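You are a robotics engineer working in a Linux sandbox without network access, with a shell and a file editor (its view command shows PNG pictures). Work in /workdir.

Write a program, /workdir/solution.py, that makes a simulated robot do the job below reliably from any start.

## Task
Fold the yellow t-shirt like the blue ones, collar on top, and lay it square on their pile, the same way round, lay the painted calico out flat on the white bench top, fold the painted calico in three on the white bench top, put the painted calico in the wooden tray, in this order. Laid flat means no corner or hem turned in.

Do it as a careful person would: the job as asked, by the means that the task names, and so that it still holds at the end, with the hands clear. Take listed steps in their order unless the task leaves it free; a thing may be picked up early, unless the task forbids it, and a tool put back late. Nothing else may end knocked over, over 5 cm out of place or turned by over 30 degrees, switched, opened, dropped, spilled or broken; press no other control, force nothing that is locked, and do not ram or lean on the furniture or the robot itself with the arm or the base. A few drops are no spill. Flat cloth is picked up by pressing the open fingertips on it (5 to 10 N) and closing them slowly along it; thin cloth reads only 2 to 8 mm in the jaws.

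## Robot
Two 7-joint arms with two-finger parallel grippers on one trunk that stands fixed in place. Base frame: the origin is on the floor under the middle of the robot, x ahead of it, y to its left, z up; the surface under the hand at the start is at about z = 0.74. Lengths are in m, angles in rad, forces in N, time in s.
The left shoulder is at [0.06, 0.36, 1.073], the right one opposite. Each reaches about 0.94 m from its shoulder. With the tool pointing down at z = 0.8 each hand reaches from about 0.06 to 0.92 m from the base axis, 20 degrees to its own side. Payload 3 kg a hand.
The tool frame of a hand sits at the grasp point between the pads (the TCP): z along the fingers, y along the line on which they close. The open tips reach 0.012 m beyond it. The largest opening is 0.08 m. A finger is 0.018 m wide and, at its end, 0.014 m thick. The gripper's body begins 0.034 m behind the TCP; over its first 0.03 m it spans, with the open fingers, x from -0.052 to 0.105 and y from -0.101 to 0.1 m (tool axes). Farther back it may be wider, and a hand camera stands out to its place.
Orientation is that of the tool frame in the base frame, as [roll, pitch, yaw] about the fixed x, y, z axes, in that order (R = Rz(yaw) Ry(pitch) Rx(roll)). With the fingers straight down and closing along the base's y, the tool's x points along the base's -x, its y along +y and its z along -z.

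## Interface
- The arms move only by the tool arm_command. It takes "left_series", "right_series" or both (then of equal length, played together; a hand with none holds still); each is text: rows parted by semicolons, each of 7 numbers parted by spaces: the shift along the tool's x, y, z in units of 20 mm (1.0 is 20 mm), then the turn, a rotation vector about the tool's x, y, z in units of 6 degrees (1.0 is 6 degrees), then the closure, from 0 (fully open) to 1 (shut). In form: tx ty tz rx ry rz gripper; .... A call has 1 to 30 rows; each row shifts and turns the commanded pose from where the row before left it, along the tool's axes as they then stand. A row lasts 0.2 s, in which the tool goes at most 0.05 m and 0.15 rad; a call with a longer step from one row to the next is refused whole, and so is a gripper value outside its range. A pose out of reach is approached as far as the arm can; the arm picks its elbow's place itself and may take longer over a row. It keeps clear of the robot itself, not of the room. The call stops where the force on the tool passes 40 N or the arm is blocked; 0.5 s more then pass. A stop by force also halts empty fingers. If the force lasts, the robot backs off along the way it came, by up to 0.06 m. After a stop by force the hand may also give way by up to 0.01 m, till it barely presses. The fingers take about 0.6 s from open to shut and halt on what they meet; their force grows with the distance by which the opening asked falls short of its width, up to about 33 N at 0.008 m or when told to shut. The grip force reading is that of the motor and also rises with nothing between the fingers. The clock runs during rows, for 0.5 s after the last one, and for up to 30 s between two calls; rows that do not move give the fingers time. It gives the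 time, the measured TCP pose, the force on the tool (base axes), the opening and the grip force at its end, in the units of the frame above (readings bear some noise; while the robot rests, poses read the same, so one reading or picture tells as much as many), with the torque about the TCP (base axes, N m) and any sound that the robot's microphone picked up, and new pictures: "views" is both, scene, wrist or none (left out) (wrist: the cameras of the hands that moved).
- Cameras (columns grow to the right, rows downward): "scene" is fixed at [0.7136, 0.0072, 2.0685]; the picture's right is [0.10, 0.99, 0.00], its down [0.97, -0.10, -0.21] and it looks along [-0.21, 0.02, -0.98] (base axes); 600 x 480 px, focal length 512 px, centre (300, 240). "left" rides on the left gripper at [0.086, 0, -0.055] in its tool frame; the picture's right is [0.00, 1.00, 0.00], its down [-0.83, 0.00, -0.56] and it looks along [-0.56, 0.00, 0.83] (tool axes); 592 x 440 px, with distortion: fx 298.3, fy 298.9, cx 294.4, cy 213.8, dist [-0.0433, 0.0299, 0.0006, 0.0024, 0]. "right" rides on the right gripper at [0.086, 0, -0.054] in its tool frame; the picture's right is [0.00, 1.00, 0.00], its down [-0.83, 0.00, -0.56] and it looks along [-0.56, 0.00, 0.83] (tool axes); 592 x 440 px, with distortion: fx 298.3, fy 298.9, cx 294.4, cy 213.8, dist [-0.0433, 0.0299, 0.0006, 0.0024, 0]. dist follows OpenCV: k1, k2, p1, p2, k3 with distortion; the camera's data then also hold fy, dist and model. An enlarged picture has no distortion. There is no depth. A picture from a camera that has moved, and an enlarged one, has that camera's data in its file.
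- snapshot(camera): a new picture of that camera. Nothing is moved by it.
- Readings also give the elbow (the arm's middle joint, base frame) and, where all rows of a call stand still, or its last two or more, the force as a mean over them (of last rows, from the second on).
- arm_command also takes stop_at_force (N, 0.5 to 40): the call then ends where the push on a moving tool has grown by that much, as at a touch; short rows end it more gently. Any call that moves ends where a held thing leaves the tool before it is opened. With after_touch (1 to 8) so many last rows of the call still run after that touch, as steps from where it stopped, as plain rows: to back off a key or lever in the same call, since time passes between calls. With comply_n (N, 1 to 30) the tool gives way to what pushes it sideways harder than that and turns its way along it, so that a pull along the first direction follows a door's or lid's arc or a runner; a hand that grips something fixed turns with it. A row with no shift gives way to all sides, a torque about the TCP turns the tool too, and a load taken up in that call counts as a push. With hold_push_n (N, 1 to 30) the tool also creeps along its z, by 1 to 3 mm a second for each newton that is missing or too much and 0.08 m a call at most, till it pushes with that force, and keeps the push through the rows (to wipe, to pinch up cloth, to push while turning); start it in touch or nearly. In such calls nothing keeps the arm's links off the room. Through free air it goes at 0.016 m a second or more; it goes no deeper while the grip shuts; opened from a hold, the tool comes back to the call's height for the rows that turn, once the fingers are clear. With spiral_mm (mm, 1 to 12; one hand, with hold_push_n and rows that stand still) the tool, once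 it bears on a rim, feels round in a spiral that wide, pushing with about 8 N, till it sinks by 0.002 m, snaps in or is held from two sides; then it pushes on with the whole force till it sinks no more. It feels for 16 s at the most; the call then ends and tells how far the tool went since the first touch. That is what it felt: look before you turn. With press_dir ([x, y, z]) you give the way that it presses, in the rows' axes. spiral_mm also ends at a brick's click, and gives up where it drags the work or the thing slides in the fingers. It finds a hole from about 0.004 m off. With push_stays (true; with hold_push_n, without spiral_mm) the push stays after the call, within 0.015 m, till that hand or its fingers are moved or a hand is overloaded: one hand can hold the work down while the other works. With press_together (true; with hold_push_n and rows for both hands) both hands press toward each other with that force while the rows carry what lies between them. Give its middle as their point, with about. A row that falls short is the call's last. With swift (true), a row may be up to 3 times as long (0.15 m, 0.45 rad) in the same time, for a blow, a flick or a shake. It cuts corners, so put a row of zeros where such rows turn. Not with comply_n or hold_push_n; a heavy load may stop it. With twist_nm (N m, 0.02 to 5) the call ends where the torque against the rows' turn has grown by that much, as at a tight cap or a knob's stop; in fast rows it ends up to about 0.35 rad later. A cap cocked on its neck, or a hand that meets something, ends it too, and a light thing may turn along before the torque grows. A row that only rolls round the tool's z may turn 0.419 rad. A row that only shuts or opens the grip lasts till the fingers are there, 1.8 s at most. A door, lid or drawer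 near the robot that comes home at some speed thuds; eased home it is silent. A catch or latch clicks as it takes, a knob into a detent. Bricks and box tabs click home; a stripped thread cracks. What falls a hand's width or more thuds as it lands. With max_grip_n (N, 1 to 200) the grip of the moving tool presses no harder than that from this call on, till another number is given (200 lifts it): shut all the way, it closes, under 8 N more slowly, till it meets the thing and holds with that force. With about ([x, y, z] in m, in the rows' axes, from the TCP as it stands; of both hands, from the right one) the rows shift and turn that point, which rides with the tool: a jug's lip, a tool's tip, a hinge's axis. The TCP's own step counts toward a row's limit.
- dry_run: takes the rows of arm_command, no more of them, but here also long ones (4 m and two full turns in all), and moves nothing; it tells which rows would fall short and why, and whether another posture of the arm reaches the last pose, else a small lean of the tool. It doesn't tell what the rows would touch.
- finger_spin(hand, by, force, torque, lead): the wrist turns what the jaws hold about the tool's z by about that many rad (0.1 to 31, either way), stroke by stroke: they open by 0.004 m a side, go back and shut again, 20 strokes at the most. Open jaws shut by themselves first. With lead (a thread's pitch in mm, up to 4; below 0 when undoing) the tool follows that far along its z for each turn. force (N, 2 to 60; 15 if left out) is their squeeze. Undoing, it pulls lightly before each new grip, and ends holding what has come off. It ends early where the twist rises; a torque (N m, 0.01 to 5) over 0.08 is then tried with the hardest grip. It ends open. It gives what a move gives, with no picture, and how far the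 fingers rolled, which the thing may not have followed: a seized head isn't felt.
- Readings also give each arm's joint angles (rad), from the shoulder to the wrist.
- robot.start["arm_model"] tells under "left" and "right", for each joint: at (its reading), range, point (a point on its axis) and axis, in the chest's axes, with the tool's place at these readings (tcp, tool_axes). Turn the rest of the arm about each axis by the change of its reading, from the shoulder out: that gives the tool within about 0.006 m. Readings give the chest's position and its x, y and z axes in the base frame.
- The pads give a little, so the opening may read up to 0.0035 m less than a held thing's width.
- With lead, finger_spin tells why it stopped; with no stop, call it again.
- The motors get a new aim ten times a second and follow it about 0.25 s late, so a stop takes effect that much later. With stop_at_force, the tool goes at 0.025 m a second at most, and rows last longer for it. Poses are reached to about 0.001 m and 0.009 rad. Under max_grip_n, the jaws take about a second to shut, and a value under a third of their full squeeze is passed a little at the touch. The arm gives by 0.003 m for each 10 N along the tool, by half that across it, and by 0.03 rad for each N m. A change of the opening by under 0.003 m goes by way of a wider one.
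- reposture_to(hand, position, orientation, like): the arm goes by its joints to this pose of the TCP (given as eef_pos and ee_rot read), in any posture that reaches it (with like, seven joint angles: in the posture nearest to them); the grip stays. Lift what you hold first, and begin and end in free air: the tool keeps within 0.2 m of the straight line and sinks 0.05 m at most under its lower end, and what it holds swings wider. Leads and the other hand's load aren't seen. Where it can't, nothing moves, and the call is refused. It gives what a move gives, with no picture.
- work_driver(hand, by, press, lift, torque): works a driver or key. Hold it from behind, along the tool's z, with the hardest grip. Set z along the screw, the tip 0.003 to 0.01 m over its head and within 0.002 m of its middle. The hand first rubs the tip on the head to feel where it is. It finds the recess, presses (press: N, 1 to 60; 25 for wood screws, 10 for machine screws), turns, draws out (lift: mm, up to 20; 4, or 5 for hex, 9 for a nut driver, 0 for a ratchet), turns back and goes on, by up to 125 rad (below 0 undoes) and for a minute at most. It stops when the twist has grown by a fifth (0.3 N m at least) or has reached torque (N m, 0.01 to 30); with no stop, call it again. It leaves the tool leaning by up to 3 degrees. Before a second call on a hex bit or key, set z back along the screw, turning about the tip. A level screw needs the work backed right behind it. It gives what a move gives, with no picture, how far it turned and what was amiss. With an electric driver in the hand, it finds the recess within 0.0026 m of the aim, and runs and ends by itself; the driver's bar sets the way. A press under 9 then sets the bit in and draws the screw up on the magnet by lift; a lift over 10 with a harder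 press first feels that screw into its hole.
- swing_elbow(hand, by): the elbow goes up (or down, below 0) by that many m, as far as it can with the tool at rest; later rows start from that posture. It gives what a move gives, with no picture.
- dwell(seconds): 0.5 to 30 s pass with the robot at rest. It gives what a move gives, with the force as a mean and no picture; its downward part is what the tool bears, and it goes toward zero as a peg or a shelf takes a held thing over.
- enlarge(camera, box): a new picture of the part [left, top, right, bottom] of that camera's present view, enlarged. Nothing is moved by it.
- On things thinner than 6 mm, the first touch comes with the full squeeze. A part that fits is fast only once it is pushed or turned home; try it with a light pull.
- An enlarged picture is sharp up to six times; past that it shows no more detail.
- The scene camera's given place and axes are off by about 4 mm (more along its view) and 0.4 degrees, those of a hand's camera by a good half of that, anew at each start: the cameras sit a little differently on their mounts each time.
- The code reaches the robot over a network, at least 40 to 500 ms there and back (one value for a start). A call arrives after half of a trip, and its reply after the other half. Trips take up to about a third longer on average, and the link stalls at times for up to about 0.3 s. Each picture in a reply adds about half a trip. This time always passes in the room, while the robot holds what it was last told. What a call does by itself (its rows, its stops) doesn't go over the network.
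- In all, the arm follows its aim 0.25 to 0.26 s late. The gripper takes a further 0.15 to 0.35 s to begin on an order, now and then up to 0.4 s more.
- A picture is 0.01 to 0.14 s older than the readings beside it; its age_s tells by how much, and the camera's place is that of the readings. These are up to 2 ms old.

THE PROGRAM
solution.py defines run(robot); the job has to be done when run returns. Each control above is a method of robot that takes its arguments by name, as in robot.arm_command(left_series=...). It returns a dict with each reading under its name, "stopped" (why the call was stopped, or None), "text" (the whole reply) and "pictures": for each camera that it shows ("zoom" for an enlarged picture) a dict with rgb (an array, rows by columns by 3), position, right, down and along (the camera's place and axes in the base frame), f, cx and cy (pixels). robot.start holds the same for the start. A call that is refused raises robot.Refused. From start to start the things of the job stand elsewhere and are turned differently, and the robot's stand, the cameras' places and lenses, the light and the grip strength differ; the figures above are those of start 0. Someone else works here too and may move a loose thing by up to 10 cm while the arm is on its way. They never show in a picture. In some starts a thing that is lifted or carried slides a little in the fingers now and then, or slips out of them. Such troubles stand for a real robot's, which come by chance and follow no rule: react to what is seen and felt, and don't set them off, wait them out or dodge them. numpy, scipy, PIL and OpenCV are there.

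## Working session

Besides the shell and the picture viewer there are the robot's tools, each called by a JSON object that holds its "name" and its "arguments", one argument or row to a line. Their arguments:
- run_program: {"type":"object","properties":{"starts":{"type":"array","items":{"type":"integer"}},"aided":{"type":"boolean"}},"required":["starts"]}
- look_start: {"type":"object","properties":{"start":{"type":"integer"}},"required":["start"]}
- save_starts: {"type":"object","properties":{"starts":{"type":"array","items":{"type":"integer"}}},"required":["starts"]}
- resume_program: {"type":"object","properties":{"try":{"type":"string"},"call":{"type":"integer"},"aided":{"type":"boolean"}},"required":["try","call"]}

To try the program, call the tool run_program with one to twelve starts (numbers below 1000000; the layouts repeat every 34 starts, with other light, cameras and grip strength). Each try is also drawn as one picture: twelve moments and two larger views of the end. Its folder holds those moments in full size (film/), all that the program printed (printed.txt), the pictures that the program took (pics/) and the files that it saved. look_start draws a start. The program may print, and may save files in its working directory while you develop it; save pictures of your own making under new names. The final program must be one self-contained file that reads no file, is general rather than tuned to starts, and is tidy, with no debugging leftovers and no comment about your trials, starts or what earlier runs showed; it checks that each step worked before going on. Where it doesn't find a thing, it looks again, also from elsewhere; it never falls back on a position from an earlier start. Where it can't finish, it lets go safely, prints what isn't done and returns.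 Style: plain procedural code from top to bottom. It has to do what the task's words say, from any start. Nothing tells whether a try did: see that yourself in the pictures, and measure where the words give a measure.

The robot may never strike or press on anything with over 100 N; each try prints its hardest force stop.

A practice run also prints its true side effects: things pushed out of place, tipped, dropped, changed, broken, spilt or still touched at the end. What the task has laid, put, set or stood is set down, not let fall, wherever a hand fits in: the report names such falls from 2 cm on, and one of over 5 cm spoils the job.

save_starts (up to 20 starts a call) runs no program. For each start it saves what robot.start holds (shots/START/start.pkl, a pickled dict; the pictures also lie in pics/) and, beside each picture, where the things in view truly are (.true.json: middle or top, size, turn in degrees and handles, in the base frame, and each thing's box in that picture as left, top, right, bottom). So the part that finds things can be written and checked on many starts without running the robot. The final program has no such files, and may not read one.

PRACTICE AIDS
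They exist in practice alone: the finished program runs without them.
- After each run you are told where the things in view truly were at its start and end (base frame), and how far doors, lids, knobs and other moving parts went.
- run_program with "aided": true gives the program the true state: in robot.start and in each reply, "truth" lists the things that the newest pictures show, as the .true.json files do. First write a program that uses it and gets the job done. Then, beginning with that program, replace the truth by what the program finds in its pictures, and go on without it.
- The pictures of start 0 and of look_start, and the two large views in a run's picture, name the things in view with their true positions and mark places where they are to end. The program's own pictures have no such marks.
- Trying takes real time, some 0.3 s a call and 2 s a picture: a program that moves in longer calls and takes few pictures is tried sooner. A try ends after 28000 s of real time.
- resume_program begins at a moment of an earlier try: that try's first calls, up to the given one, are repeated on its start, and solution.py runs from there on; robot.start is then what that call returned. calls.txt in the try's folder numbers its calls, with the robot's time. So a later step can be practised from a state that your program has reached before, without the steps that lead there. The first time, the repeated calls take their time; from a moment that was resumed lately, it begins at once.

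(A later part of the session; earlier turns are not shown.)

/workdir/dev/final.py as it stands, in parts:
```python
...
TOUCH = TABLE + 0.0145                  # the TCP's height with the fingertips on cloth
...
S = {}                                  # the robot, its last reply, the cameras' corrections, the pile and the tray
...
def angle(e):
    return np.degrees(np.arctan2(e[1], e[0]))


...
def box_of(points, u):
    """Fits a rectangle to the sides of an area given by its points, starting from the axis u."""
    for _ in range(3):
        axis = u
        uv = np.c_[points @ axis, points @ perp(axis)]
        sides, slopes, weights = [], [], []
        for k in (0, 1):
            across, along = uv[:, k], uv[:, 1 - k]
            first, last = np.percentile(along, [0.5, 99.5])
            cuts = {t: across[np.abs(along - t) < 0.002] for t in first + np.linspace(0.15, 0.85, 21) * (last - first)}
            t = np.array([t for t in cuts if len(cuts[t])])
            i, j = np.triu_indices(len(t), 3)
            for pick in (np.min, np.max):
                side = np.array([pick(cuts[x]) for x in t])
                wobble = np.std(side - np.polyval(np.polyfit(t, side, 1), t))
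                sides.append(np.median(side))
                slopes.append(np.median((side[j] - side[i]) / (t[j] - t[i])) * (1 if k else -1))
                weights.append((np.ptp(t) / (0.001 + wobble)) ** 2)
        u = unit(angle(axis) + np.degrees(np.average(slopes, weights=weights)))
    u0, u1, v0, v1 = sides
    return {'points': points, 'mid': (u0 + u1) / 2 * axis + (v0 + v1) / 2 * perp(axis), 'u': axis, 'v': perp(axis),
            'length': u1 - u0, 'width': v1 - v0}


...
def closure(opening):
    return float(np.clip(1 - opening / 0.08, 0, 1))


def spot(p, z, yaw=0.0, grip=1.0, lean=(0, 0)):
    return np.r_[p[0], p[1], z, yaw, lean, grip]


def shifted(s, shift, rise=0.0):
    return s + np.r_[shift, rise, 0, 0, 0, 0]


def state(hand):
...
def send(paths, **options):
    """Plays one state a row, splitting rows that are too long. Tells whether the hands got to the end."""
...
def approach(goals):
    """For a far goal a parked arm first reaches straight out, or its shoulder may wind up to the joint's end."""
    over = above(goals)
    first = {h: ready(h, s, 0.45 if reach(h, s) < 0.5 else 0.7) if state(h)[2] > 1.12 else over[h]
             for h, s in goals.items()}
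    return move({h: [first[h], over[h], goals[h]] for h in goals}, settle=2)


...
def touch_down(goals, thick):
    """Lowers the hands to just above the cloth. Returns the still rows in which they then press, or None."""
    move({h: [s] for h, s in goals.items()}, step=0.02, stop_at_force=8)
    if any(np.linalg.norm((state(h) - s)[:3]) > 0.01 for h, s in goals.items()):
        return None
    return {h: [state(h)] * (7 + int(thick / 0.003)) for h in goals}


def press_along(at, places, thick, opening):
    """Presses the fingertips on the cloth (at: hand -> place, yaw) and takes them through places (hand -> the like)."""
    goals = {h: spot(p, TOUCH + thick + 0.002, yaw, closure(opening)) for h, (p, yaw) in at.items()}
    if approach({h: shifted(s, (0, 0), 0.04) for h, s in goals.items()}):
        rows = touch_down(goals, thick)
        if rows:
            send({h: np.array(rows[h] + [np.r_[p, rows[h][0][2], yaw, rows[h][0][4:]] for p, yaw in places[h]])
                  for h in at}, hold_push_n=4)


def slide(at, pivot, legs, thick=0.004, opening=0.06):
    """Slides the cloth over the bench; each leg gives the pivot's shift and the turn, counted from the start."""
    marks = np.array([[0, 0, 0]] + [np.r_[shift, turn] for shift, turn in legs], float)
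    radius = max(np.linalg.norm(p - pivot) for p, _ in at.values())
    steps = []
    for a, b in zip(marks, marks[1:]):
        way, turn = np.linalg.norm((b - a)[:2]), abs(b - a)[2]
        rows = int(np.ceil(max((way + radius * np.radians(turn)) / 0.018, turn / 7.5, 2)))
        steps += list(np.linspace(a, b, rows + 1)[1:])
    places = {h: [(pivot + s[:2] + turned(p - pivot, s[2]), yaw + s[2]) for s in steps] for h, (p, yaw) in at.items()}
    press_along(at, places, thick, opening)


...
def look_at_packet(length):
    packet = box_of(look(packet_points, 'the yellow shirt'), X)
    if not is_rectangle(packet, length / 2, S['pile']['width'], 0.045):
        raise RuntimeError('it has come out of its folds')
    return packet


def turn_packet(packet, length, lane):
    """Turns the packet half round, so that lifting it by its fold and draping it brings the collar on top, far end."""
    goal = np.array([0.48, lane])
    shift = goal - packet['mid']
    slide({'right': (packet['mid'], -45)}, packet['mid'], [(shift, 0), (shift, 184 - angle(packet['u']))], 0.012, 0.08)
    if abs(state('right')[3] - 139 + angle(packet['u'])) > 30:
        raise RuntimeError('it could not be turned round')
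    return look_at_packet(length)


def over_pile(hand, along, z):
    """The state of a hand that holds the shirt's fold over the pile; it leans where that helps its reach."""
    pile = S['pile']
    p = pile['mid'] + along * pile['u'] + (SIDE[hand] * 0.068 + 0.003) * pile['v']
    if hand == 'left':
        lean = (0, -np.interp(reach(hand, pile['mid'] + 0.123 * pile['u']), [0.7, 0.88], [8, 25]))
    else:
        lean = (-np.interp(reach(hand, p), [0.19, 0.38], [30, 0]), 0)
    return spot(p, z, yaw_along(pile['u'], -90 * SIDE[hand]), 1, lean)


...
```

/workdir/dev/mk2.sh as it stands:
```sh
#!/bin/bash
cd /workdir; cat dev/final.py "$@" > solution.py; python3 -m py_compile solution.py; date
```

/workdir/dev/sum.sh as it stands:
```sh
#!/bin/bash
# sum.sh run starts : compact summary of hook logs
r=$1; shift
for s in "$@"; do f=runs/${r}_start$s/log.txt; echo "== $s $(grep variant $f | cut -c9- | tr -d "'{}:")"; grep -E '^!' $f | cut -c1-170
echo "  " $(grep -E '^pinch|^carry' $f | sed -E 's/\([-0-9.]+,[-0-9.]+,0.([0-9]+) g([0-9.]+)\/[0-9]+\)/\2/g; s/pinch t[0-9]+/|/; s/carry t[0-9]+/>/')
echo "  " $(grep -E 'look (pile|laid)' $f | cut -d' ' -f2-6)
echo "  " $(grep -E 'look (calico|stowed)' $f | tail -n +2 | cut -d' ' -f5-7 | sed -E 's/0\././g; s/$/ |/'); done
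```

```bash
cd /workdir && bash dev/sum.sh 029 2 25 16 24 14 26 1003 1009 1010 1012 1015 1017; cat runs/029_start2/log.txt; cat runs/029_start2/q.txt | tail -30
```

```text
== 2 
!REACH right (row 8: joint 1, 2 at its end (1 is at the shoulder); short by 0.006 m and 0.0 rad)
!SEND None t128 l(0.749,0.112,0.7926 g30.4/0) r(0.750,-0.024,0.7868 g29.8/0)
!REACH right (row 21: joint 1 at its end (1 is at the shoulder); short by 0.024 m and 0.0 rad)
!SEND None t139 r(0.637,0.038,0.8610 g79.6/0)
   | l3.0 r2.6 > l2.9 r2.6 | l3.2 r2.3 > l2.9 r2.3 | l3.5 r4.0 > l3.5 r3.4
   pile (0.393,-0.366) a0.1 L0.210/0.212 W0.178/0.179
  
== 25 
!REACH right (row 20: joint 1 at its end (1 is at the shoulder); short by 0.006 m and 0.0 rad)
!SEND None t131 r(0.636,0.039,0.8769 g80.0/0)
   | l2.9 r4.8 > l2.8 r4.7 | l2.7 r4.3 > l2.5 r4.3 | l4.0 r4.2 > l3.9 r3.9
   pile (0.442,-0.333) a-1.0 L0.206/0.208 W0.179/0.181
  
== 16 
!REACH right (row 24: joint 1 at its end (1 is at the shoulder); short by 0.036 m and 0.0 rad)
!SEND None t110 l(0.694,0.332,0.8888 g59.9/0) r(0.436,0.107,0.8913 g60.2/0)
!SEND stopped in row 3 (left hand): the arm was blocked (arm near the other arm); the commanded  t146 l(0.321,0.141,0.7700 g38.3/0) r(0.325,0.006,0.7701 g38.6/0)
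!SEND stopped in row 10 (left hand): the force on the tool passed its limit at 40 N (the reading t343 l(0.380,0.198,0.7542 g64.4/0)
   | l3.3 r2.3 > l3.3 r2.3 | l2.4 r3.1 > l2.4 r3.2 | l3.4 r3.8 > l3.4 r3.8 | l6.9 r8.8 > l6.9 r8.0 | l2.3 r2.3 > l2.3 r2.3 | l2.1 r2.3 > l2.1 r2.5 | l6.6 > l6.6
   pile (0.451,-0.187) a1.6 L0.208/0.210 W0.175/0.176 laid_packet (0.458,-0.187) a1.5 L0.215/0.218 W0.185/0.188
   L.418/.432 W.266/.281 A.1129 | L.416/.430 W.266/.280 A.1123 | L.416/.430 W.265/.280 A.1119 | L.280/.289 W.265/.275 A.0746 | L.140/.149 W.273/.275 A.0382 | L.140/.148 W.273/.275 A.0382 | L.258/.267 W.140/.145 A.0354 |
== 24 
!REACH right (row 8: joint 1, 2 at its end (1 is at the shoulder); short by 0.016 m and 0.0 rad)
!SEND None t156 l(0.758,0.112,0.7932 g29.7/0) r(0.754,-0.025,0.7772 g30.1/0)
!REACH right (row 20: joint 1 at its end (1 is at the shoulder); short by 0.007 m and 0.0 rad)
!SEND None t168 r(0.645,0.033,0.8772 g80.2/0)
   | l1.9 r3.4 > l2.1 r3.5 | l2.5 r3.5 > l2.5 r3.4 | l3.0 r3.4 > l3.0 r3.4
   pile (0.404,-0.320) a1.5 L0.207/0.209 W0.179/0.181
  
== 14 
!REACH right (row 5: joint 1, 2 at its end (1 is at the shoulder); short by 0.0 m and 0.0 rad)
!SEND None t130 r(0.632,0.038,0.7639 g79.7/0)
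   | l3.4 r2.4 > l3.5 r2.1 | l3.5 r2.4 > l3.5 r2.4 | l3.2 r3.1 > l3.2 r3.1
   pile (0.401,-0.287) a-3.3 L0.207/0.209 W0.181/0.183
  
== 26 
!REACH right (row 20: joint 1 at its end (1 is at the shoulder); short by 0.015 m and 0.017 rad)
!SEND None t148 r(0.663,0.022,0.8809 g80.2/0)
   | l2.5 r3.2 > l2.5 r3.2 | l2.5 r3.6 > l2.1 r3.5 | l3.3 r3.3 > l3.3 r3.3
   pile (0.402,-0.312) a0.5 L0.213/0.216 W0.179/0.181
  
== 1003 
!REACH right (row 20: joint 1 at its end (1 is at the shoulder); short by 0.012 m and 0.0 rad)
!SEND None t147 r(0.649,0.030,0.8771 g80.4/0)
   | l2.8 r3.3 > l2.8 r3.3 | l3.8 r4.2 > l4.1 r4.2 | l3.7 r3.3 > l3.7 r3.3
   pile (0.452,-0.291) a-0.5 L0.206/0.207 W0.177/0.179
  
== 1009 
!REACH right (row 22: joint 1 at its end (1 is at the shoulder); short by 0.037 m and 0.0 rad)
!SEND None t167 r(0.637,0.038,0.8424 g80.0/0)
   | l4.1 r2.7 > l4.0 r2.7 | l3.2 r3.5 > l3.3 r3.5 | l3.5 r3.5 > l3.5 r3.5
   pile (0.353,-0.299) a4.7 L0.218/0.220 W0.179/0.181
  
== 1010 
!REACH right (row 20: joint 1 at its end (1 is at the shoulder); short by 0.007 m and 0.0 rad)
!SEND None t155 r(0.649,0.033,0.8834 g79.9/0)
   | l3.2 r2.7 > l2.9 r2.7 | l2.9 r2.4 > l2.8 r2.4 | l6.4 r3.8 > l3.2 r3.8
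   pile (0.408,-0.319) a1.6 L0.209/0.212 W0.180/0.182
  
== 1012 
!REACH right (row 20: joint 1 at its end (1 is at the shoulder); short by 0.01 m and 0.0 rad)
!SEND None t151 r(0.636,0.039,0.8821 g80.3/0)
   | l2.2 r3.7 > l2.0 r3.5 | l4.2 r2.4 > l4.4 r2.4 | l3.0 r3.5 > l2.8 r3.3
   pile (0.401,-0.312) a0.3 L0.221/0.224 W0.178/0.180
  
== 1015 
!REACH right (row 5: joint 1, 2 at its end (1 is at the shoulder); short by 0.007 m and 0.0 rad)
!SEND None t139 l(0.733,0.143,0.7703 g30.2/0) r(0.725,0.006,0.7704 g30.4/0)
!REACH right (row 21: joint 1 at its end (1 is at the shoulder); short by 0.041 m and 0.017 rad)
!SEND None t150 r(0.647,0.032,0.8863 g80.2/0)
   | l3.0 r3.1 > l3.0 r3.1 | l2.9 r2.7 > l2.9 r2.6 | l3.7 r3.6 > l3.6 r3.4
   pile (0.448,-0.216) a2.4 L0.211/0.214 W0.176/0.178
  
== 1017 
!REACH right (row 2: joint 1, 2 at its end (1 is at the shoulder); short by 0.018 m and 0.0 rad)
!SEND None t171 r(0.631,0.039,0.7881 g80.0/0)
   | l2.4 r2.5 > l2.2 r2.5 | l2.7 r2.2 > l2.7 r2.2 | l2.9 r3.2 > l2.9 r3.5
   pile (0.447,-0.355) a0.9 L0.209/0.210 W0.176/0.177
  
warp [ 1.0007 -0.0021  0.0017  0.0021  1.0007  0.0042] {'left': [0.09, 0.15], 'right': [0.07, 0.14], 'scene': [0.08, 0.13]}
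look pile (0.393,-0.366) a0.1 L0.210/0.212 W0.178/0.179 A0.0368
look tray (0.733,0.457) a2.3 L0.351/0.351 W0.209/0.210 A0.0735
look shirt (0.511,0.019) a-0.3 L0.430/0.446 W0.331/0.514 A0.1582
edge r 3
edge l 3
pinch t25 l(0.620,0.256,0.7547 g3.0/17) r(0.319,0.177,0.7545 g2.6/14)
carry t28 l(0.617,-0.006,0.7605 g2.9/17) r(0.319,0.077,0.7604 g2.6/14)
look shirt (0.510,-0.000) a-1.0 L0.429/0.450 W0.256/0.339 A0.1165
press t49 l(0.683,0.041,0.7557 g59.7/0) r(0.403,0.082,0.7560 g59.5/0)
look shirt (0.530,0.054) a-1.2 L0.428/0.451 W0.257/0.339 A0.1168
edge r 1
edge l 4
pinch t73 l(0.644,-0.143,0.7543 g3.2/7) r(0.341,-0.064,0.7544 g2.3/17)
carry t76 l(0.639,0.123,0.7620 g2.9/6) r(0.338,0.047,0.7592 g2.3/16)
look shirt (0.529,0.081) a2.2 L0.431/0.445 W0.179/0.187 A0.0769
look calico (0.667,-0.420) a86.6 L0.269/0.279 W0.219/0.265 A0.0606
look shirt (0.529,0.081) a2.1 L0.431/0.445 W0.179/0.187 A0.0769
press t100 l(0.667,0.040,0.7575 g60.0/0) r(0.388,0.041,0.7570 g59.7/0)
look shirt (0.527,0.042) a0.4 L0.431/0.444 W0.180/0.186 A0.0772
edge l -1
edge r 1
pinch t120 l(0.318,0.105,0.7563 g3.5/22) r(0.322,-0.026,0.7563 g4.0/22)
carry t125 l(0.719,0.110,0.7678 g3.5/22) r(0.721,-0.025,0.7687 g3.4/22)
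!REACH right (row 8: joint 1, 2 at its end (1 is at the shoulder); short by 0.006 m and 0.0 rad)
!SEND None t128 l(0.749,0.112,0.7926 g30.4/0) r(0.750,-0.024,0.7868 g29.8/0)
look shirt (0.639,0.039) a4.2 L0.215/0.219 W0.180/0.182 A0.0383
!REACH right (row 21: joint 1 at its end (1 is at the shoulder); short by 0.024 m and 0.0 rad)
!SEND None t139 r(0.637,0.038,0.8610 g79.6/0)
press t139 r(0.637,0.038,0.8610 g79.6/0)
end t144  1166
t2 l(0.450,0.221,1.0805 g80.0/0) r(0.451,-0.219,1.0776 g80.1/0) l[0.24,-0.42,0.1,2.47,0.04,1.08,0.3] r[0.17,-0.41,0.16,2.48,0.07,1.08,0.29]
t6  l[-0.1,-0.7,-0.34,2.21,-0.21,1.59,-0.37] r[-0.15,-0.67,-0.31,2.19,-0.19,1.59,-0.4]
t17 l(0.622,0.263,0.8035 g37.2/0) r(0.313,0.172,0.8022 g38.4/0) l[0.21,0.51,-0.04,2.13,0.04,0.5,0.7] r[0.87,0.57,0.25,2.05,-0.26,0.55,1.3]
t21 l(0.619,0.256,0.7579 g37.2/0) r(0.318,0.176,0.7571 g38.4/0) l[0.22,0.62,-0.03,2.11,0.05,0.42,0.7] r[0.9,0.69,0.21,2.0,-0.28,0.49,1.32]
t25 l(0.620,0.256,0.7547 g3.0/17) r(0.319,0.177,0.7545 g2.6/14) l[0.22,0.63,-0.03,2.1,0.05,0.42,0.7] r[0.9,0.69,0.21,1.99,-0.28,0.48,1.32]
t28 l(0.617,-0.006,0.7605 g2.9/17) r(0.319,0.077,0.7604 g2.6/14) l[0.38,0.85,0.22,1.65,-0.18,0.71,0.1] r[0.89,0.51,0.1,2.34,-0.38,0.26,1.36]
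t32 l(0.602,-0.032,0.8188 g29.7/0) r(0.318,0.047,0.8173 g29.5/0) l[0.4,0.74,0.24,1.68,-0.16,0.79,0.14] r[0.8,0.31,0.18,2.47,-0.31,0.33,1.26]
t36  l[-0.29,-0.66,-0.22,2.21,-0.13,1.58,-0.46] r[0.12,-0.73,-0.47,2.18,-0.3,1.64,-0.27]
t44 l(0.670,-0.009,0.8004 g59.8/0) r(0.383,0.017,0.7943 g60.0/0) l[0.43,0.86,0.14,1.49,-0.15,0.8,0.64] r[0.89,0.4,-0.03,2.39,0.02,0.36,0.86]
t46 l(0.663,-0.014,0.7611 g59.8/0) r(0.384,0.025,0.7616 g60.0/0) l[0.45,0.93,0.13,1.47,-0.16,0.75,0.64] r[0.89,0.5,-0.02,2.34,0.02,0.31,0.85]
t49 l(0.683,0.041,0.7557 g59.7/0) r(0.403,0.082,0.7560 g59.5/0) l[0.36,0.92,0.13,1.52,-0.16,0.72,0.55] r[0.92,0.61,-0.01,2.14,0.03,0.39,0.9]
t55  l[-0.18,-0.67,-0.29,2.22,-0.17,1.57,-0.42] r[0.24,-0.8,-0.53,2.2,-0.38,1.66,-0.18]
t62 l(0.640,-0.136,0.8023 g37.5/0) r(0.337,-0.064,0.8044 g38.0/0) l[0.64,1.03,0.1,1.15,-0.1,0.96,0.21] r[0.83,0.21,-0.01,2.69,0.02,0.25,0.79]
t65 l(0.643,-0.143,0.7561 g37.5/0) r(0.339,-0.065,0.7570 g38.0/0) l[0.66,1.17,0.09,1.03,-0.11,0.94,0.22] r[0.85,0.38,-0.02,2.65,0.09,0.11,0.72]
t73 l(0.644,-0.143,0.7543 g3.2/7) r(0.341,-0.064,0.7544 g2.3/17) l[0.66,1.17,0.09,1.03,-0.11,0.94,0.21] r[0.85,0.39,-0.02,2.65,0.09,0.1,0.73]
t76 l(0.639,0.123,0.7620 g2.9/6) r(0.338,0.047,0.7592 g2.3/16) l[0.49,0.74,-0.1,1.82,0.13,0.66,0.87] r[1.15,0.5,-0.15,2.39,0.02,0.25,0.99]
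t80 l(0.621,0.149,0.8200 g30.0/0) r(0.340,0.078,0.8201 g30.5/0) l[0.48,0.56,-0.13,1.96,0.12,0.71,0.86] r[1.19,0.37,-0.17,2.34,-0.01,0.42,1.03]
t85  l[0.2,-0.77,-0.52,2.2,-0.35,1.64,-0.22] r[0.44,-0.9,-0.63,2.18,-0.49,1.73,-0.07]
t94 l(0.669,0.088,0.8021 g59.7/0) r(0.394,0.075,0.7979 g59.7/0) l[0.66,0.75,-0.26,1.72,0.28,0.71,0.25] r[1.4,0.54,-0.45,2.19,0.48,0.5,0.6]
t97 l(0.670,0.086,0.7610 g59.7/0) r(0.390,0.076,0.7637 g59.7/0) l[0.65,0.84,-0.24,1.68,0.3,0.66,0.24] r[1.36,0.62,-0.38,2.17,0.52,0.44,0.56]
t100 l(0.667,0.040,0.7575 g60.0/0) r(0.388,0.041,0.7570 g59.7/0) l[0.69,0.89,-0.23,1.6,0.27,0.69,0.29] r[1.32,0.58,-0.36,2.26,0.56,0.38,0.52]
t106  l[0.28,-0.79,-0.56,2.17,-0.39,1.66,-0.19] r[0.62,-1.01,-0.69,2.18,-0.58,1.81,0.06]
t112 l(0.318,0.111,0.8063 g37.9/0) r(0.319,-0.030,0.8127 g37.3/0) l[1.38,0.15,-0.52,2.82,0.37,0.21,-1.05] r[2.77,-0.56,-2.04,2.56,-1.06,0.56,0.06]
t115 l(0.318,0.106,0.7599 g37.9/0) r(0.321,-0.027,0.7618 g37.3/0) l[1.1,0.34,-0.16,2.74,0.71,0.08,-1.32] r[2.82,-0.81,-2.14,2.47,-1.37,0.67,0.24]
t120 l(0.318,0.105,0.7563 g3.5/22) r(0.322,-0.026,0.7563 g4.0/22) l[1.08,0.35,-0.13,2.74,0.72,0.07,-1.33] r[2.84,-0.82,-2.16,2.46,-1.39,0.67,0.26]
t125 l(0.719,0.110,0.7678 g3.5/22) r(0.721,-0.025,0.7687 g3.4/22) l[0.7,0.94,-0.41,1.54,0.6,0.73,-1.56] r[2.86,-1.44,-1.99,1.33,-1.32,1.07,-0.6]
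t128 l(0.749,0.112,0.7926 g30.4/0) r(0.750,-0.024,0.7868 g29.8/0) l[0.66,0.97,-0.42,1.41,0.57,0.83,-1.54] r[2.86,-1.72,-1.6,1.19,-1.69,1.35,-0.67]
t133  l[0.29,-0.81,-0.56,2.19,-0.4,1.67,-0.16] r[0.96,-1.25,-0.7,2.11,-0.76,2.04,0.3]
t139 r(0.637,0.038,0.8610 g79.6/0) l[0.29,-0.81,-0.56,2.18,-0.4,1.67,-0.16] r[2.86,-1.6,-1.55,1.48,-1.6,1.59,1.98]
t144  l[0.29,-0.81,-0.56,2.18,-0.4,1.67,-0.16] r[1.14,-1.41,-0.67,2.11,-0.86,2.18,0.42]
```

```bash
cd /workdir && cat runs/029_start16/log.txt | cut -c1-220; cat runs/029_start16/q.txt | cut -c1-200
```

```text
warp [ 1.0005 -0.0011 -0.002   0.0011  1.0005  0.0031] {'left': [0.12, 0.17], 'right': [0.11, 0.18], 'scene': [0.09, 0.16]}
look pile (0.451,-0.187) a1.6 L0.208/0.210 W0.175/0.176 A0.0357
look tray (0.514,0.652) a-8.6 L0.348/0.349 W0.210/0.210 A0.0730
look shirt (0.564,0.218) a0.0 L0.427/0.444 W0.329/0.486 A0.1556
press t19 l(0.720,0.217,0.7549 g59.7/0) r(0.450,0.203,0.7548 g59.5/0)
look shirt (0.563,0.209) a1.9 L0.427/0.444 W0.326/0.480 A0.1532
edge r 5
edge l 4
pinch t40 l(0.656,0.451,0.7544 g3.3/37) r(0.366,0.360,0.7546 g2.3/37)
carry t44 l(0.666,0.198,0.7586 g3.3/37) r(0.370,0.266,0.7599 g2.3/37)
look shirt (0.560,0.193) a1.2 L0.428/0.448 W0.250/0.331 A0.1139
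press t65 l(0.687,0.225,0.7553 g60.3/0) r(0.407,0.267,0.7551 g59.6/0)
look shirt (0.532,0.243) a-1.1 L0.428/0.448 W0.251/0.337 A0.1144
edge r 1
edge l 3
pinch t85 l(0.643,0.048,0.7543 g2.4/26) r(0.346,0.126,0.7543 g3.1/37)
carry t88 l(0.639,0.314,0.7606 g2.4/26) r(0.345,0.232,0.7602 g3.2/37)
look shirt (0.533,0.271) a0.1 L0.427/0.442 W0.180/0.184 A0.0762
look calico (0.747,-0.261) a90.2 L0.321/0.334 W0.268/0.277 A0.0869
look shirt (0.533,0.271) a0.1 L0.427/0.442 W0.180/0.184 A0.0762
!REACH right (row 24: joint 1 at its end (1 is at the shoulder); short by 0.036 m and 0.0 rad)
!SEND None t110 l(0.694,0.332,0.8888 g59.9/0) r(0.436,0.107,0.8913 g60.2/0)
press t110 l(0.694,0.332,0.8888 g59.9/0) r(0.436,0.107,0.8913 g60.2/0)
look shirt (0.533,0.271) a-0.1 L0.428/0.442 W0.180/0.184 A0.0762
press t132 l(0.671,0.073,0.7576 g60.0/0) r(0.391,0.074,0.7571 g60.2/0)
look shirt (0.530,0.074) a0.2 L0.428/0.441 W0.180/0.185 A0.0766
edge l 4
edge r 3
!SEND stopped in row 3 (left hand): the arm was blocked (arm near the other arm); the commanded  t146 l(0.321,0.141,0.7700 g38.3/0) r(0.325,0.006,0.7701 g38.6/0)
pinch t150 l(0.321,0.141,0.7561 g3.4/37) r(0.326,0.006,0.7561 g3.8/37)
carry t155 l(0.721,0.141,0.7701 g3.4/37) r(0.722,0.006,0.7702 g3.8/37)
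look shirt (0.646,0.067) a2.2 L0.217/0.222 W0.182/0.186 A0.0385
press t184 r(0.481,0.072,0.7636 g79.3/0)
look packet (0.481,0.059) a0.6 L0.220/0.222 W0.186/0.188 A0.0402
edge l -2
edge r -1
pinch t206 l(0.575,0.128,0.7600 g6.9/30) r(0.580,-0.006,0.7593 g8.8/11)
follow [ 0.451 -0.187]
carry t219 l(0.378,-0.119,0.8084 g6.9/29) r(0.384,-0.254,0.8075 g8.0/8)
REPOSTURE left l[-2.47,1.03,2.46,2.15,-0.6,1.85,0.09] r[-0.87,-0.64,0.19,2.21,0.11,1.56,-0.72] [-0.6, -0.63, -0.0, 2.21, 0.0, 1.57, -0.6] 6.0 None
look laid_packet (0.458,-0.187) a1.5 L0.215/0.218 W0.185/0.188 A0.0393
look calico (0.741,-0.212) a92.9 L0.418/0.432 W0.266/0.281 A0.1129
press t245 r(0.695,0.112,0.7539 g60.3/0)
look calico (0.734,-0.045) a89.4 L0.416/0.430 W0.266/0.280 A0.1123
press t266 l(0.455,0.325,0.7536 g60.1/0) r(0.454,0.107,0.7538 g60.4/0)
look calico (0.496,0.214) a90.0 L0.416/0.430 W0.265/0.280 A0.1119
edge l 0
edge r -1
pinch t286 l(0.611,0.018,0.7539 g2.3/37) r(0.382,0.017,0.7538 g2.3/34)
carry t290 l(0.611,0.201,0.7566 g2.3/38) r(0.382,0.213,0.7557 g2.3/34)
look calico (0.493,0.249) a93.3 L0.280/0.289 W0.265/0.275 A0.0746
edge l 4
edge r 5
pinch t316 l(0.600,0.381,0.7537 g2.1/36) r(0.364,0.365,0.7541 g2.3/37)
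carry t319 l(0.610,0.189,0.7591 g2.1/37) r(0.375,0.183,0.7585 g2.5/37)
look calico (0.496,0.198) a91.0 L0.140/0.149 W0.273/0.275 A0.0382
curl 0.0
look calico (0.496,0.198) a91.0 L0.140/0.148 W0.273/0.275 A0.0382
edge l 3
!SEND stopped in row 10 (left hand): the force on the tool passed its limit at 40 N (the reading t343 l(0.380,0.198,0.7542 g64.4/0)
pinch t346 l(0.380,0.197,0.7547 g6.6/18)
follow [0.514 0.652]
carry t360 l(0.430,0.663,0.7656 g6.6/16)
look tray (0.514,0.652) a-8.6 L0.348/0.349 W0.210/0.210 A0.0730
look stowed_calico (0.519,0.635) a-13.6 L0.258/0.267 W0.140/0.145 A0.0354
curl 0.0
end t368  2014
t2 l(0.450,0.221,1.0822 g79.9/0) r(0.451,-0.219,1.0806 g80.0/0) l[0.17,-0.42,0.16,2.47,0.08,1.09,0.28] r[0.39,-0.41,-0.04,2.47,-0.02,1.08,0.36]
t6  l[-0.16,-0.68,-0.3,2.22,-0.18,1.58,-0.4] r[0.06,-0.74,-0.44,2.2,-0.29,1.62,-0.29]
t14 l(0.720,0.214,0.8020 g59.7/0) r(0.453,0.215,0.7981 g59.7/0) l[0.22,0.75,0.0,1.68,-0.0,0.71,0.22] r[0.99,0.82,-0.02,1.57,0.03,0.76,0.96]
t17 l(0.720,0.220,0.7610 g59.7/0) r(0.451,0.217,0.7587 g59.7/0) l[0.21,0.83,0.0,1.66,-0.0,0.65,0.21] r[0.99,0.9,-0.02,1.54,0.02,0.7,0.96]
t19 l(0.720,0.217,0.7549 g59.7/0) r(0.450,0.203,0.7548 g59.5/0) l[0.22,0.85,-0.01,1.66,0.01,0.64,0.26] r[0.97,0.87,-0.01,1.6,0.01,0.66,0.91]
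t25  l[-0.08,-0.69,-0.35,2.21,-0.22,1.6,-0.36] r[0.22,-0.78,-0.53,2.2,-0.37,1.64,-0.2]
t34 l(0.657,0.448,0.8032 g38.2/0) r(0.359,0.353,0.8069 g37.4/0) l[-0.03,0.58,-0.11,2.0,0.12,0.57,0.38] r[1.25,1.08,-0.13,1.06,0.14,1.01,1.08]
t36 l(0.654,0.452,0.7566 g38.2/0) r(0.366,0.359,0.7578 g37.4/0) l[-0.05,0.69,-0.1,1.98,0.13,0.49,0.36] r[1.23,1.23,-0.12,0.91,0.14,1.0,1.08]
t40 l(0.656,0.451,0.7544 g3.3/37) r(0.366,0.360,0.7546 g2.3/37) l[-0.05,0.69,-0.09,1.97,0.14,0.48,0.35] r[1.23,1.24,-0.12,0.9,0.13,1.0,1.08]
t44 l(0.666,0.198,0.7586 g3.3/37) r(0.370,0.266,0.7599 g2.3/37) l[0.11,0.75,0.14,1.83,-0.11,0.63,-0.19] r[1.26,0.88,-0.16,1.61,0.11,0.59,1.03]
t46 l(0.651,0.172,0.8174 g30.5/0) r(0.372,0.233,0.8217 g30.8/0) l[0.14,0.61,0.17,1.89,-0.1,0.72,-0.16] r[1.25,0.68,-0.17,1.79,0.09,0.6,1.0]
t53  l[-0.31,-0.65,-0.21,2.21,-0.12,1.57,-0.48] r[0.43,-0.88,-0.62,2.18,-0.47,1.73,-0.07]
t60 l(0.721,0.179,0.8038 g60.3/0) r(0.441,0.209,0.7995 g59.6/0) l[0.17,0.78,0.12,1.64,-0.12,0.73,0.34] r[1.34,0.84,-0.41,1.62,0.44,0.77,0.73]
t62 l(0.714,0.179,0.7592 g60.3/0) r(0.435,0.211,0.7610 g59.6/0) l[0.18,0.85,0.11,1.64,-0.13,0.66,0.35] r[1.32,0.91,-0.38,1.6,0.45,0.72,0.73]
t65 l(0.687,0.225,0.7553 g60.3/0) r(0.407,0.267,0.7551 g59.6/0) l[0.11,0.77,0.11,1.81,-0.14,0.57,0.26] r[1.36,1.01,-0.37,1.42,0.44,0.79,0.88]
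t71  l[-0.25,-0.65,-0.24,2.2,-0.15,1.57,-0.46] r[0.6,-0.97,-0.69,2.16,-0.56,1.79,0.02]
t78 l(0.646,0.050,0.8062 g38.5/0) r(0.346,0.127,0.8053 g38.6/0) l[0.38,0.71,0.12,1.75,-0.11,0.68,0.01] r[1.78,0.66,-0.71,2.11,0.72,0.64,0.55]
t81 l(0.642,0.049,0.7591 g38.5/0) r(0.345,0.125,0.7582 g38.6/0) l[0.4,0.81,0.1,1.73,-0.13,0.62,0.03] r[1.69,0.74,-0.6,2.08,0.81,0.56,0.48]
t85 l(0.643,0.048,0.7543 g2.4/26) r(0.346,0.126,0.7543 g3.1/37) l[0.4,0.82,0.09,1.72,-0.14,0.61,0.04] r[1.68,0.75,-0.59,2.07,0.82,0.55,0.48]
t88 l(0.639,0.314,0.7606 g2.4/26) r(0.345,0.232,0.7602 g3.2/37) l[0.21,0.65,-0.12,2.01,0.13,0.55,0.57] r[1.71,0.95,-0.63,1.71,0.69,0.72,0.73]
t96 l(0.625,0.341,0.8182 g29.5/0) r(0.344,0.264,0.8206 g30.1/0) l[0.19,0.49,-0.15,2.1,0.1,0.62,0.53] r[1.72,0.89,-0.67,1.62,0.6,0.85,0.81]
t102  l[0.1,-0.74,-0.45,2.2,-0.3,1.63,-0.26] r[0.76,-1.11,-0.71,2.14,-0.67,1.91,0.15]
t110 l(0.694,0.332,0.8888 g59.9/0) r(0.436,0.107,0.8913 g60.2/0) l[0.3,0.51,-0.27,1.88,0.18,0.79,-0.08] r[2.86,-1.42,-1.6,1.92,-1.44,1.49,1.63]
t116  l[0.16,-0.78,-0.49,2.21,-0.34,1.64,-0.24] r[1.12,-1.37,-0.68,2.09,-0.84,2.17,0.4]
t125 l(0.677,0.274,0.7995 g59.9/0) r(0.396,0.268,0.7994 g60.2/0) l[0.42,0.66,-0.28,1.91,0.3,0.62,-0.05] r[1.18,0.86,-0.13,1.49,0.13,0.8,1.01]
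t127 l(0.674,0.271,0.7624 g59.9/0) r(0.393,0.272,0.7621 g60.2/0) l[0.4,0.73,-0.25,1.9,0.32,0.56,-0.06] r[1.2,0.95,-0.14,1.45,0.17,0.76,1.0]
t132 l(0.671,0.073,0.7576 g60.0/0) r(0.391,0.074,0.7571 g60.2/0) l[0.64,0.86,-0.22,1.66,0.27,0.66,0.28] r[1.06,0.58,-0.12,2.19,0.19,0.38,0.78]
t137  l[0.27,-0.8,-0.56,2.19,-0.39,1.66,-0.18] r[0.39,-0.87,-0.6,2.19,-0.46,1.71,-0.1]
t143 l(0.326,0.143,0.8072 g38.3/0) r(0.330,0.003,0.8081 g38.6/0) l[0.73,0.09,-0.04,2.88,0.0,0.16,-0.88] r[1.59,0.34,-0.57,2.52,0.53,0.37,-1.02]
t146 l(0.321,0.141,0.7700 g38.3/0) r(0.325,0.006,0.7701 g38.6/0) l[0.65,0.25,0.02,2.86,-0.1,0.04,-0.8] r[1.49,0.45,-0.43,2.48,0.65,0.3,-1.09]
t150 l(0.321,0.141,0.7561 g3.4/37) r(0.326,0.006,0.7561 g3.8/37) l[0.66,0.31,0.01,2.84,-0.1,-0.01,-0.79] r[1.45,0.49,-0.38,2.46,0.68,0.27,-1.12]
t155 l(0.721,0.141,0.7701 g3.4/37) r(0.722,0.006,0.7702 g3.8/37) l[-0.22,1.0,0.63,1.57,-0.69,0.76,-0.89] r[0.74,1.03,-0.31,1.35,0.52,0.7,-1.37]
t159 l(0.750,0.141,0.8321 g30.1/0) r(0.755,0.006,0.8300 g29.9/0) l[-0.28,1.0,0.76,1.46,-0.71,0.93,-0.92] r[0.7,1.02,-0.34,1.19,0.46,0.85,-1.32]
t165  l[-1.26,-0.72,0.44,2.2,0.28,1.62,-0.92] r[0.2,-0.76,-0.52,2.18,-0.35,1.65,-0.22]
t171 r(0.642,0.072,0.8040 g79.6/0) l[-1.26,-0.72,0.44,2.2,0.28,1.62,-0.91] r[0.8,0.9,-0.21,1.42,0.22,0.83,1.3]
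t173 r(0.644,0.066,0.7700 g79.6/0) l[-1.26,-0.72,0.44,2.2,0.28,1.62,-0.91] r[0.79,0.96,-0.2,1.4,0.23,0.8,1.3]
t184 r(0.481,0.072,0.7636 g79.3/0) l[-1.26,-0.72,0.44,2.2,0.28,1.62,-0.91] r[0.36,0.74,0.42,1.96,-0.54,0.56,-1.24]
t189  l[-1.26,-0.72,0.44,2.2,0.28,1.62,-0.91] r[-0.77,-0.63,0.12,2.2,0.06,1.57,-0.67]
t195 l(0.588,0.130,0.8159 g45.0/0) r(0.581,-0.006,0.8152 g44.6/0) l[-0.46,0.81,0.9,1.97,-0.75,0.9,-0.69] r[0.06,0.76,0.58,1.78,-0.42,0.87,-0.76]
t198 l(0.577,0.128,0.7686 g45.0/0) r(0.581,-0.006,0.7709 g44.6/0) l[-0.4,0.88,0.82,1.98,-0.82,0.82,-0.65] r[0.09,0.85,0.53,1.75,-0.46,0.81,-0.74]
t206 l(0.575,0.128,0.7600 g6.9/30) r(0.580,-0.006,0.7593 g8.8/11) l[-0.39,0.89,0.8,1.97,-0.83,0.81,-0.65] r[0.1,0.87,0.52,1.75,-0.47,0.78,-0.74]
t210 l(0.427,0.128,1.0261 g6.9/29) r(0.433,-0.009,1.0265 g8.0/8) l[-1.48,0.57,2.1,2.47,-0.56,1.05,-0.56] r[-0.06,-0.07,0.81,2.25,0.07,0.96,-0.88]
t214 l(0.588,-0.112,1.0224 g6.9/29) r(0.591,-0.243,1.0226 g7.9/8) l[-0.07,0.7,0.98,1.58,-0.48,1.01,-0.57] r[-0.28,0.04,0.5,2.15,-0.03,0.95,-1.36]
t219 l(0.378,-0.119,0.8084 g6.9/29) r(0.384,-0.254,0.8075 g8.0/8) l[0.15,0.68,0.73,2.18,-0.82,0.37,-0.05] r[-0.22,0.11,0.49,2.83,-0.08,0.32,-1.25]
t221 l(0.362,-0.120,0.8977 g34.7/0) r(0.374,-0.254,0.9005 g35.3/0) l[-0.05,0.5,1.01,2.26,-0.6,0.5,-0.16] r[-0.28,-0.27,0.62,2.79,0.3,0.81,-1.53]
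t226  l[-2.47,1.03,2.46,2.15,-0.6,1.85,0.09] r[-0.87,-0.64,0.19,2.21,0.11,1.56,-0.72]
t238 r(0.693,-0.054,0.7999 g60.6/0) l[-0.6,-0.63,-0.0,2.21,-0.0,1.56,-0.6] r[-0.0,0.94,0.56,1.52,-0.59,0.86,0.76]
t241 r(0.692,-0.058,0.7559 g60.6/0) l[-0.6,-0.63,-0.0,2.21,-0.0,1.56,-0.6] r[0.03,1.01,0.51,1.49,-0.62,0.8,0.78]
t245 r(0.695,0.112,0.7539 g60.3/0) l[-0.6,-0.63,-0.0,2.21,-0.0,1.56,-0.6] r[0.44,1.37,0.47,0.74,-0.52,1.11,0.84]
t250  l[-0.6,-0.63,-0.0,2.21,-0.0,1.56,-0.6] r[-0.59,-0.64,-0.01,2.21,-0.01,1.57,-0.59]
t256 l(0.695,0.067,0.7967 g60.3/0) r(0.693,-0.158,0.7953 g60.4/0) l[0.13,0.87,0.36,1.55,-0.39,0.8,-0.93] r[-0.01,0.78,0.35,1.72,-0.38,0.7,-1.03]
t258 l(0.697,0.065,0.7562 g60.3/0) r(0.693,-0.152,0.7581 g60.4/0) l[0.15,0.96,0.34,1.51,-0.4,0.75,-0.92] r[0.02,0.86,0.33,1.68,-0.4,0.67,-1.02]
t266 l(0.455,0.325,0.7536 g60.1/0) r(0.454,0.107,0.7538 g60.4/0) l[-0.22,0.4,0.18,2.65,-0.58,0.12,-1.04] r[0.52,0.75,0.34,1.92,-0.45,0.54,-0.41]
t271  l[-0.93,-0.66,0.22,2.22,0.14,1.57,-0.76] r[-0.54,-0.63,-0.04,2.2,-0.02,1.57,-0.57]
t277 l(0.609,0.022,0.8019 g49.5/0) r(0.376,0.008,0.8047 g50.4/0) l[-0.02,0.81,0.62,1.79,-0.66,0.76,0.95] r[0.13,0.46,0.65,2.4,-0.64,0.46,1.31]
t279 l(0.610,0.019,0.7589 g49.5/0) r(0.380,0.016,0.7552 g50.4/0) l[0.01,0.9,0.58,1.74,-0.72,0.72,0.98] r[0.26,0.6,0.5,2.32,-0.76,0.39,1.41]
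t286 l(0.611,0.018,0.7539 g2.3/37) r(0.382,0.017,0.7538 g2.3/34) l[0.03,0.91,0.57,1.74,-0.72,0.71,0.99] r[0.27,0.6,0.48,2.32,-0.78,0.38,1.42]
t290 l(0.611,0.201,0.7566 g2.3/38) r(0.382,0.213,0.7557 g2.3/34) l[-0.32,0.77,0.58,2.0,-0.67,0.65,0.7] r[0.61,0.89,0.49,1.72,-0.71,0.69,1.51]
t293 l(0.612,0.243,0.8188 g30.5/0) r(0.380,0.257,0.8172 g30.3/0) l[-0.48,0.62,0.69,2.08,-0.58,0.72,0.59] r[0.64,0.87,0.56,1.59,-0.65,0.85,1.48]
t299  l[-0.89,-0.64,0.19,2.21,0.11,1.58,-0.74] r[-0.45,-0.64,-0.11,2.21,-0.06,1.56,-0.54]
t308 l(0.600,0.376,0.8018 g50.5/0) r(0.362,0.357,0.8024 g50.5/0) l[-0.61,0.54,0.54,2.22,-0.56,0.52,0.41] r[0.96,1.14,0.37,1.0,-0.39,1.05,1.26]
t310 l(0.599,0.381,0.7569 g50.5/0) r(0.363,0.364,0.7593 g50.5/0) l[-0.55,0.64,0.44,2.18,-0.63,0.44,0.46] r[1.0,1.29,0.35,0.84,-0.39,1.06,1.24]
t316 l(0.600,0.381,0.7537 g2.1/36) r(0.364,0.365,0.7541 g2.3/37) l[-0.53,0.65,0.43,2.18,-0.64,0.43,0.46] r[1.01,1.31,0.34,0.8,-0.38,1.08,1.24]
t319 l(0.610,0.189,0.7591 g2.1/37) r(0.375,0.183,0.7585 g2.5/37) l[-0.22,0.74,0.5,2.0,-0.56,0.62,0.71] r[0.77,0.75,0.27,1.89,-0.48,0.52,1.33]
t327 l(0.613,0.128,0.8202 g30.2/0) r(0.379,0.123,0.8189 g30.4/0) l[-0.18,0.66,0.6,1.95,-0.48,0.75,0.76] r[0.62,0.52,0.35,2.12,-0.45,0.52,1.26]
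t332  l[-0.72,-0.64,0.09,2.21,0.05,1.57,-0.64] r[-0.14,-0.69,-0.31,2.21,-0.2,1.59,-0.39]
t337 l(0.379,0.195,0.8073 g75.5/0) l[-0.09,0.14,0.46,2.83,-0.46,0.17,-0.74] r[-0.14,-0.69,-0.31,2.21,-0.2,1.59,-0.39]
t340 l(0.381,0.198,0.7618 g75.5/0) l[0.21,0.33,0.08,2.75,-0.84,0.04,-0.44] r[-0.14,-0.69,-0.31,2.21,-0.2,1.59,-0.39]
t343 l(0.380,0.198,0.7542 g64.4/0) l[0.28,0.36,0.01,2.73,-0.88,0.02,-0.38] r[-0.14,-0.69,-0.31,2.21,-0.2,1.59,-0.39]
t346 l(0.380,0.197,0.7547 g6.6/18) l[0.29,0.36,0.0,2.73,-0.89,0.02,-0.37] r[-0.14,-0.69,-0.31,2.21,-0.2,1.59,-0.39]
t350 l(0.614,0.201,1.0269 g6.6/17) l[-0.32,0.39,0.65,1.7,-0.12,1.45,-1.18] r[-0.14,-0.69,-0.31,2.21,-0.2,1.59,-0.39]
t355 l(0.649,0.632,1.0372 g6.6/17) l[-0.82,0.37,0.44,1.7,-0.18,1.12,-2.04] r[-0.14,-0.69,-0.31,2.21,-0.2,1.59,-0.39]
t360 l(0.430,0.663,0.7656 g6.6/16) l[-0.97,0.47,0.22,2.42,-0.34,0.28,-2.17] r[-0.14,-0.69,-0.31,2.21,-0.2,1.59,-0.39]
t363 l(0.385,0.667,0.8246 g30.6/0) l[-1.15,0.24,0.35,2.56,-0.21,0.36,-2.33] r[-0.14,-0.69,-0.31,2.21,-0.2,1.59,-0.39]
t368  l[-1.22,-0.7,0.4,2.18,0.26,1.61,-0.89] r[-0.14,-0.69,-0.31,2.21,-0.2,1.59,-0.39]
```

```bash
cd /workdir && ls runs/023_start2 runs/029_start16; diff <(sed -n '/^def above/,/^# ----.*seeing/p' dev/final_022.py) <(sed -n '/^def above/,/^# ----.*seeing/p' dev/final.py); tail -30 runs/029_start16/calls.txt | cut -c1-260; cat runs/029_start16/printed.txt
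```

```text
runs/023_start2:
calls.txt
film
film.png
log.txt
pics
printed.txt
solution.py

runs/029_start16:
calls.txt
film
film.png
log.txt
pics
printed.txt
q.txt
solution.py
12a13,17
> def ready(hand, s, x=0.45):
>     """The waypoint between the parking place and the state s."""
>     return spot((x, 0.30 * SIDE[hand]), 0.95, 0.7 * s[3], s[6])
> 
> 
13a19
>     """For a far goal a parked arm first reaches straight out, or its shoulder may wind up to the joint's end."""
15c21,22
<     first = {h: np.r_[READY[h], s[3] * 0.7, 0, 0, s[6]] if state(h)[2] > 1.12 else over[h] for h, s in goals.items()}
---
>     first = {h: ready(h, s, 0.45 if reach(h, s) < 0.5 else 0.7) if state(h)[2] > 1.12 else over[h]
>              for h, s in goals.items()}
20c27
<     """Takes the hands out of the scene camera's view: together, else one by one, else by the joints."""
---
>     """Takes the hands out of the scene camera's view, together or one by one, and brings the elbows back up."""
26,27c33
<             move({h: [risen[h], over[h], np.r_[READY[h], s[3] * 0.7, 0, 0, s[6]], np.r_[PARK[h], 0, 0, 0, s[6]]]
<                   for h, s in busy.items()})
---
>             move({h: [risen[h], over[h], ready(h, s), np.r_[PARK[h], 0, 0, 0, s[6]]] for h, s in busy.items()})
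29,30c35,37
<         if np.linalg.norm(state(h)[:3] - PARK[h]) > 0.03:
<             S['now'] = S['robot'].reposture_to(hand=h, position=PARK[h].tolist(), orientation=[np.pi, 0, np.pi])
---
>         if np.linalg.norm(state(h)[:3] - PARK[h]) > 0.03 or abs(S['now'][h + '_joint angles'][2]) > 1.0:
>             S['now'] = S['robot'].reposture_to(hand=h, position=PARK[h].tolist(), orientation=[np.pi, 0, np.pi],
>                                                like=ELBOW_UP)
119 307.7 s snapshot
120 307.8 s snapshot
121 310.3 s arm_command
122 315.6 s arm_command
123 319.0 s arm_command
124 326.6 s arm_command
125 331.9 s arm_command
126 332.0 s snapshot
127 332.3 s enlarge
128 332.5 s snapshot
129 332.6 s enlarge
130 332.7 s snapshot
131 333.0 s enlarge
132 337.3 s arm_command
133 337.4 s snapshot
134 339.9 s arm_command
135 342.6 s arm_command
136 345.7 s arm_command
137 345.7 s snapshot
138 349.6 s arm_command
139 355.2 s arm_command
140 359.7 s arm_command
141 362.7 s arm_command
142 367.7 s arm_command
143 367.7 s snapshot
144 368.2 s enlarge
145 368.4 s snapshot
146 368.6 s enlarge
147 368.9 s snapshot
148 369.0 s enlarge
Done.
```

```bash
cd /workdir && python3 - <<'EOF'
p='dev/final.py'; s=open(p).read()
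s=s.replace("""abs(S['now'][h + '_joint angles'][2]) > 1.0:""","""abs(S['now'][h + '_joint angles'][2]) > 0.3:""")
s=s.replace('''    """Takes the hands out of the scene camera's view, together or one by one, and brings the elbows back up."""
''','''    """Takes the hands out of the scene camera's view, together or one by one, and brings the elbows back up.

    An elbow that is left to drift sideways winds the shoulder up to its end in the next moves.
    """
''')
old=s[s.index("def press_along("):s.index("def slide(")]
new='''def press_along(at, places, thick, opening):
    """Presses the fingertips on the cloth (at: hand -> place, yaw) and takes them through places (hand -> the like).

    Tells whether the hands got down onto the cloth.
    """
    goals = {h: spot(p, TOUCH + thick + 0.002, yaw, closure(opening)) for h, (p, yaw) in at.items()}
    rows = approach({h: shifted(s, (0, 0), 0.04) for h, s in goals.items()}) and touch_down(goals, thick)
    if rows:
        send({h: np.array(rows[h] + [np.r_[p, rows[h][0][2], yaw, rows[h][0][4:]] for p, yaw in places[h]])
              for h in at}, hold_push_n=4)
    return bool(rows)


'''
s=s.replace(old,new)
s=s.replace("""    press_along(at, places, thick, opening)


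def let_go(""","""    return press_along(at, places, thick, opening)


def let_go(""")
old=s[s.index("    goal = np.array([0.48, lane])"):s.index("def over_pile(")]
new='''    for _ in range(3):
        shift, turn = np.array([0.48, lane]) - packet['mid'], 184 - angle(packet['u'])
        pressed = slide({'right': (packet['mid'], -45)}, packet['mid'], [(shift, 0), (shift, turn)], 0.012, 0.08)
        if pressed and abs(state('right')[3] + 45 - turn) > 30:
            break
        packet = look_at_packet(length)
        if pressed:
            return packet
    raise RuntimeError('it could not be turned round')


'''
s=s.replace(old,new)
open(p,'w').write(s)
EOF
bash dev/mk2.sh dev/hook.py
```

```text
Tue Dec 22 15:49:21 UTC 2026
```

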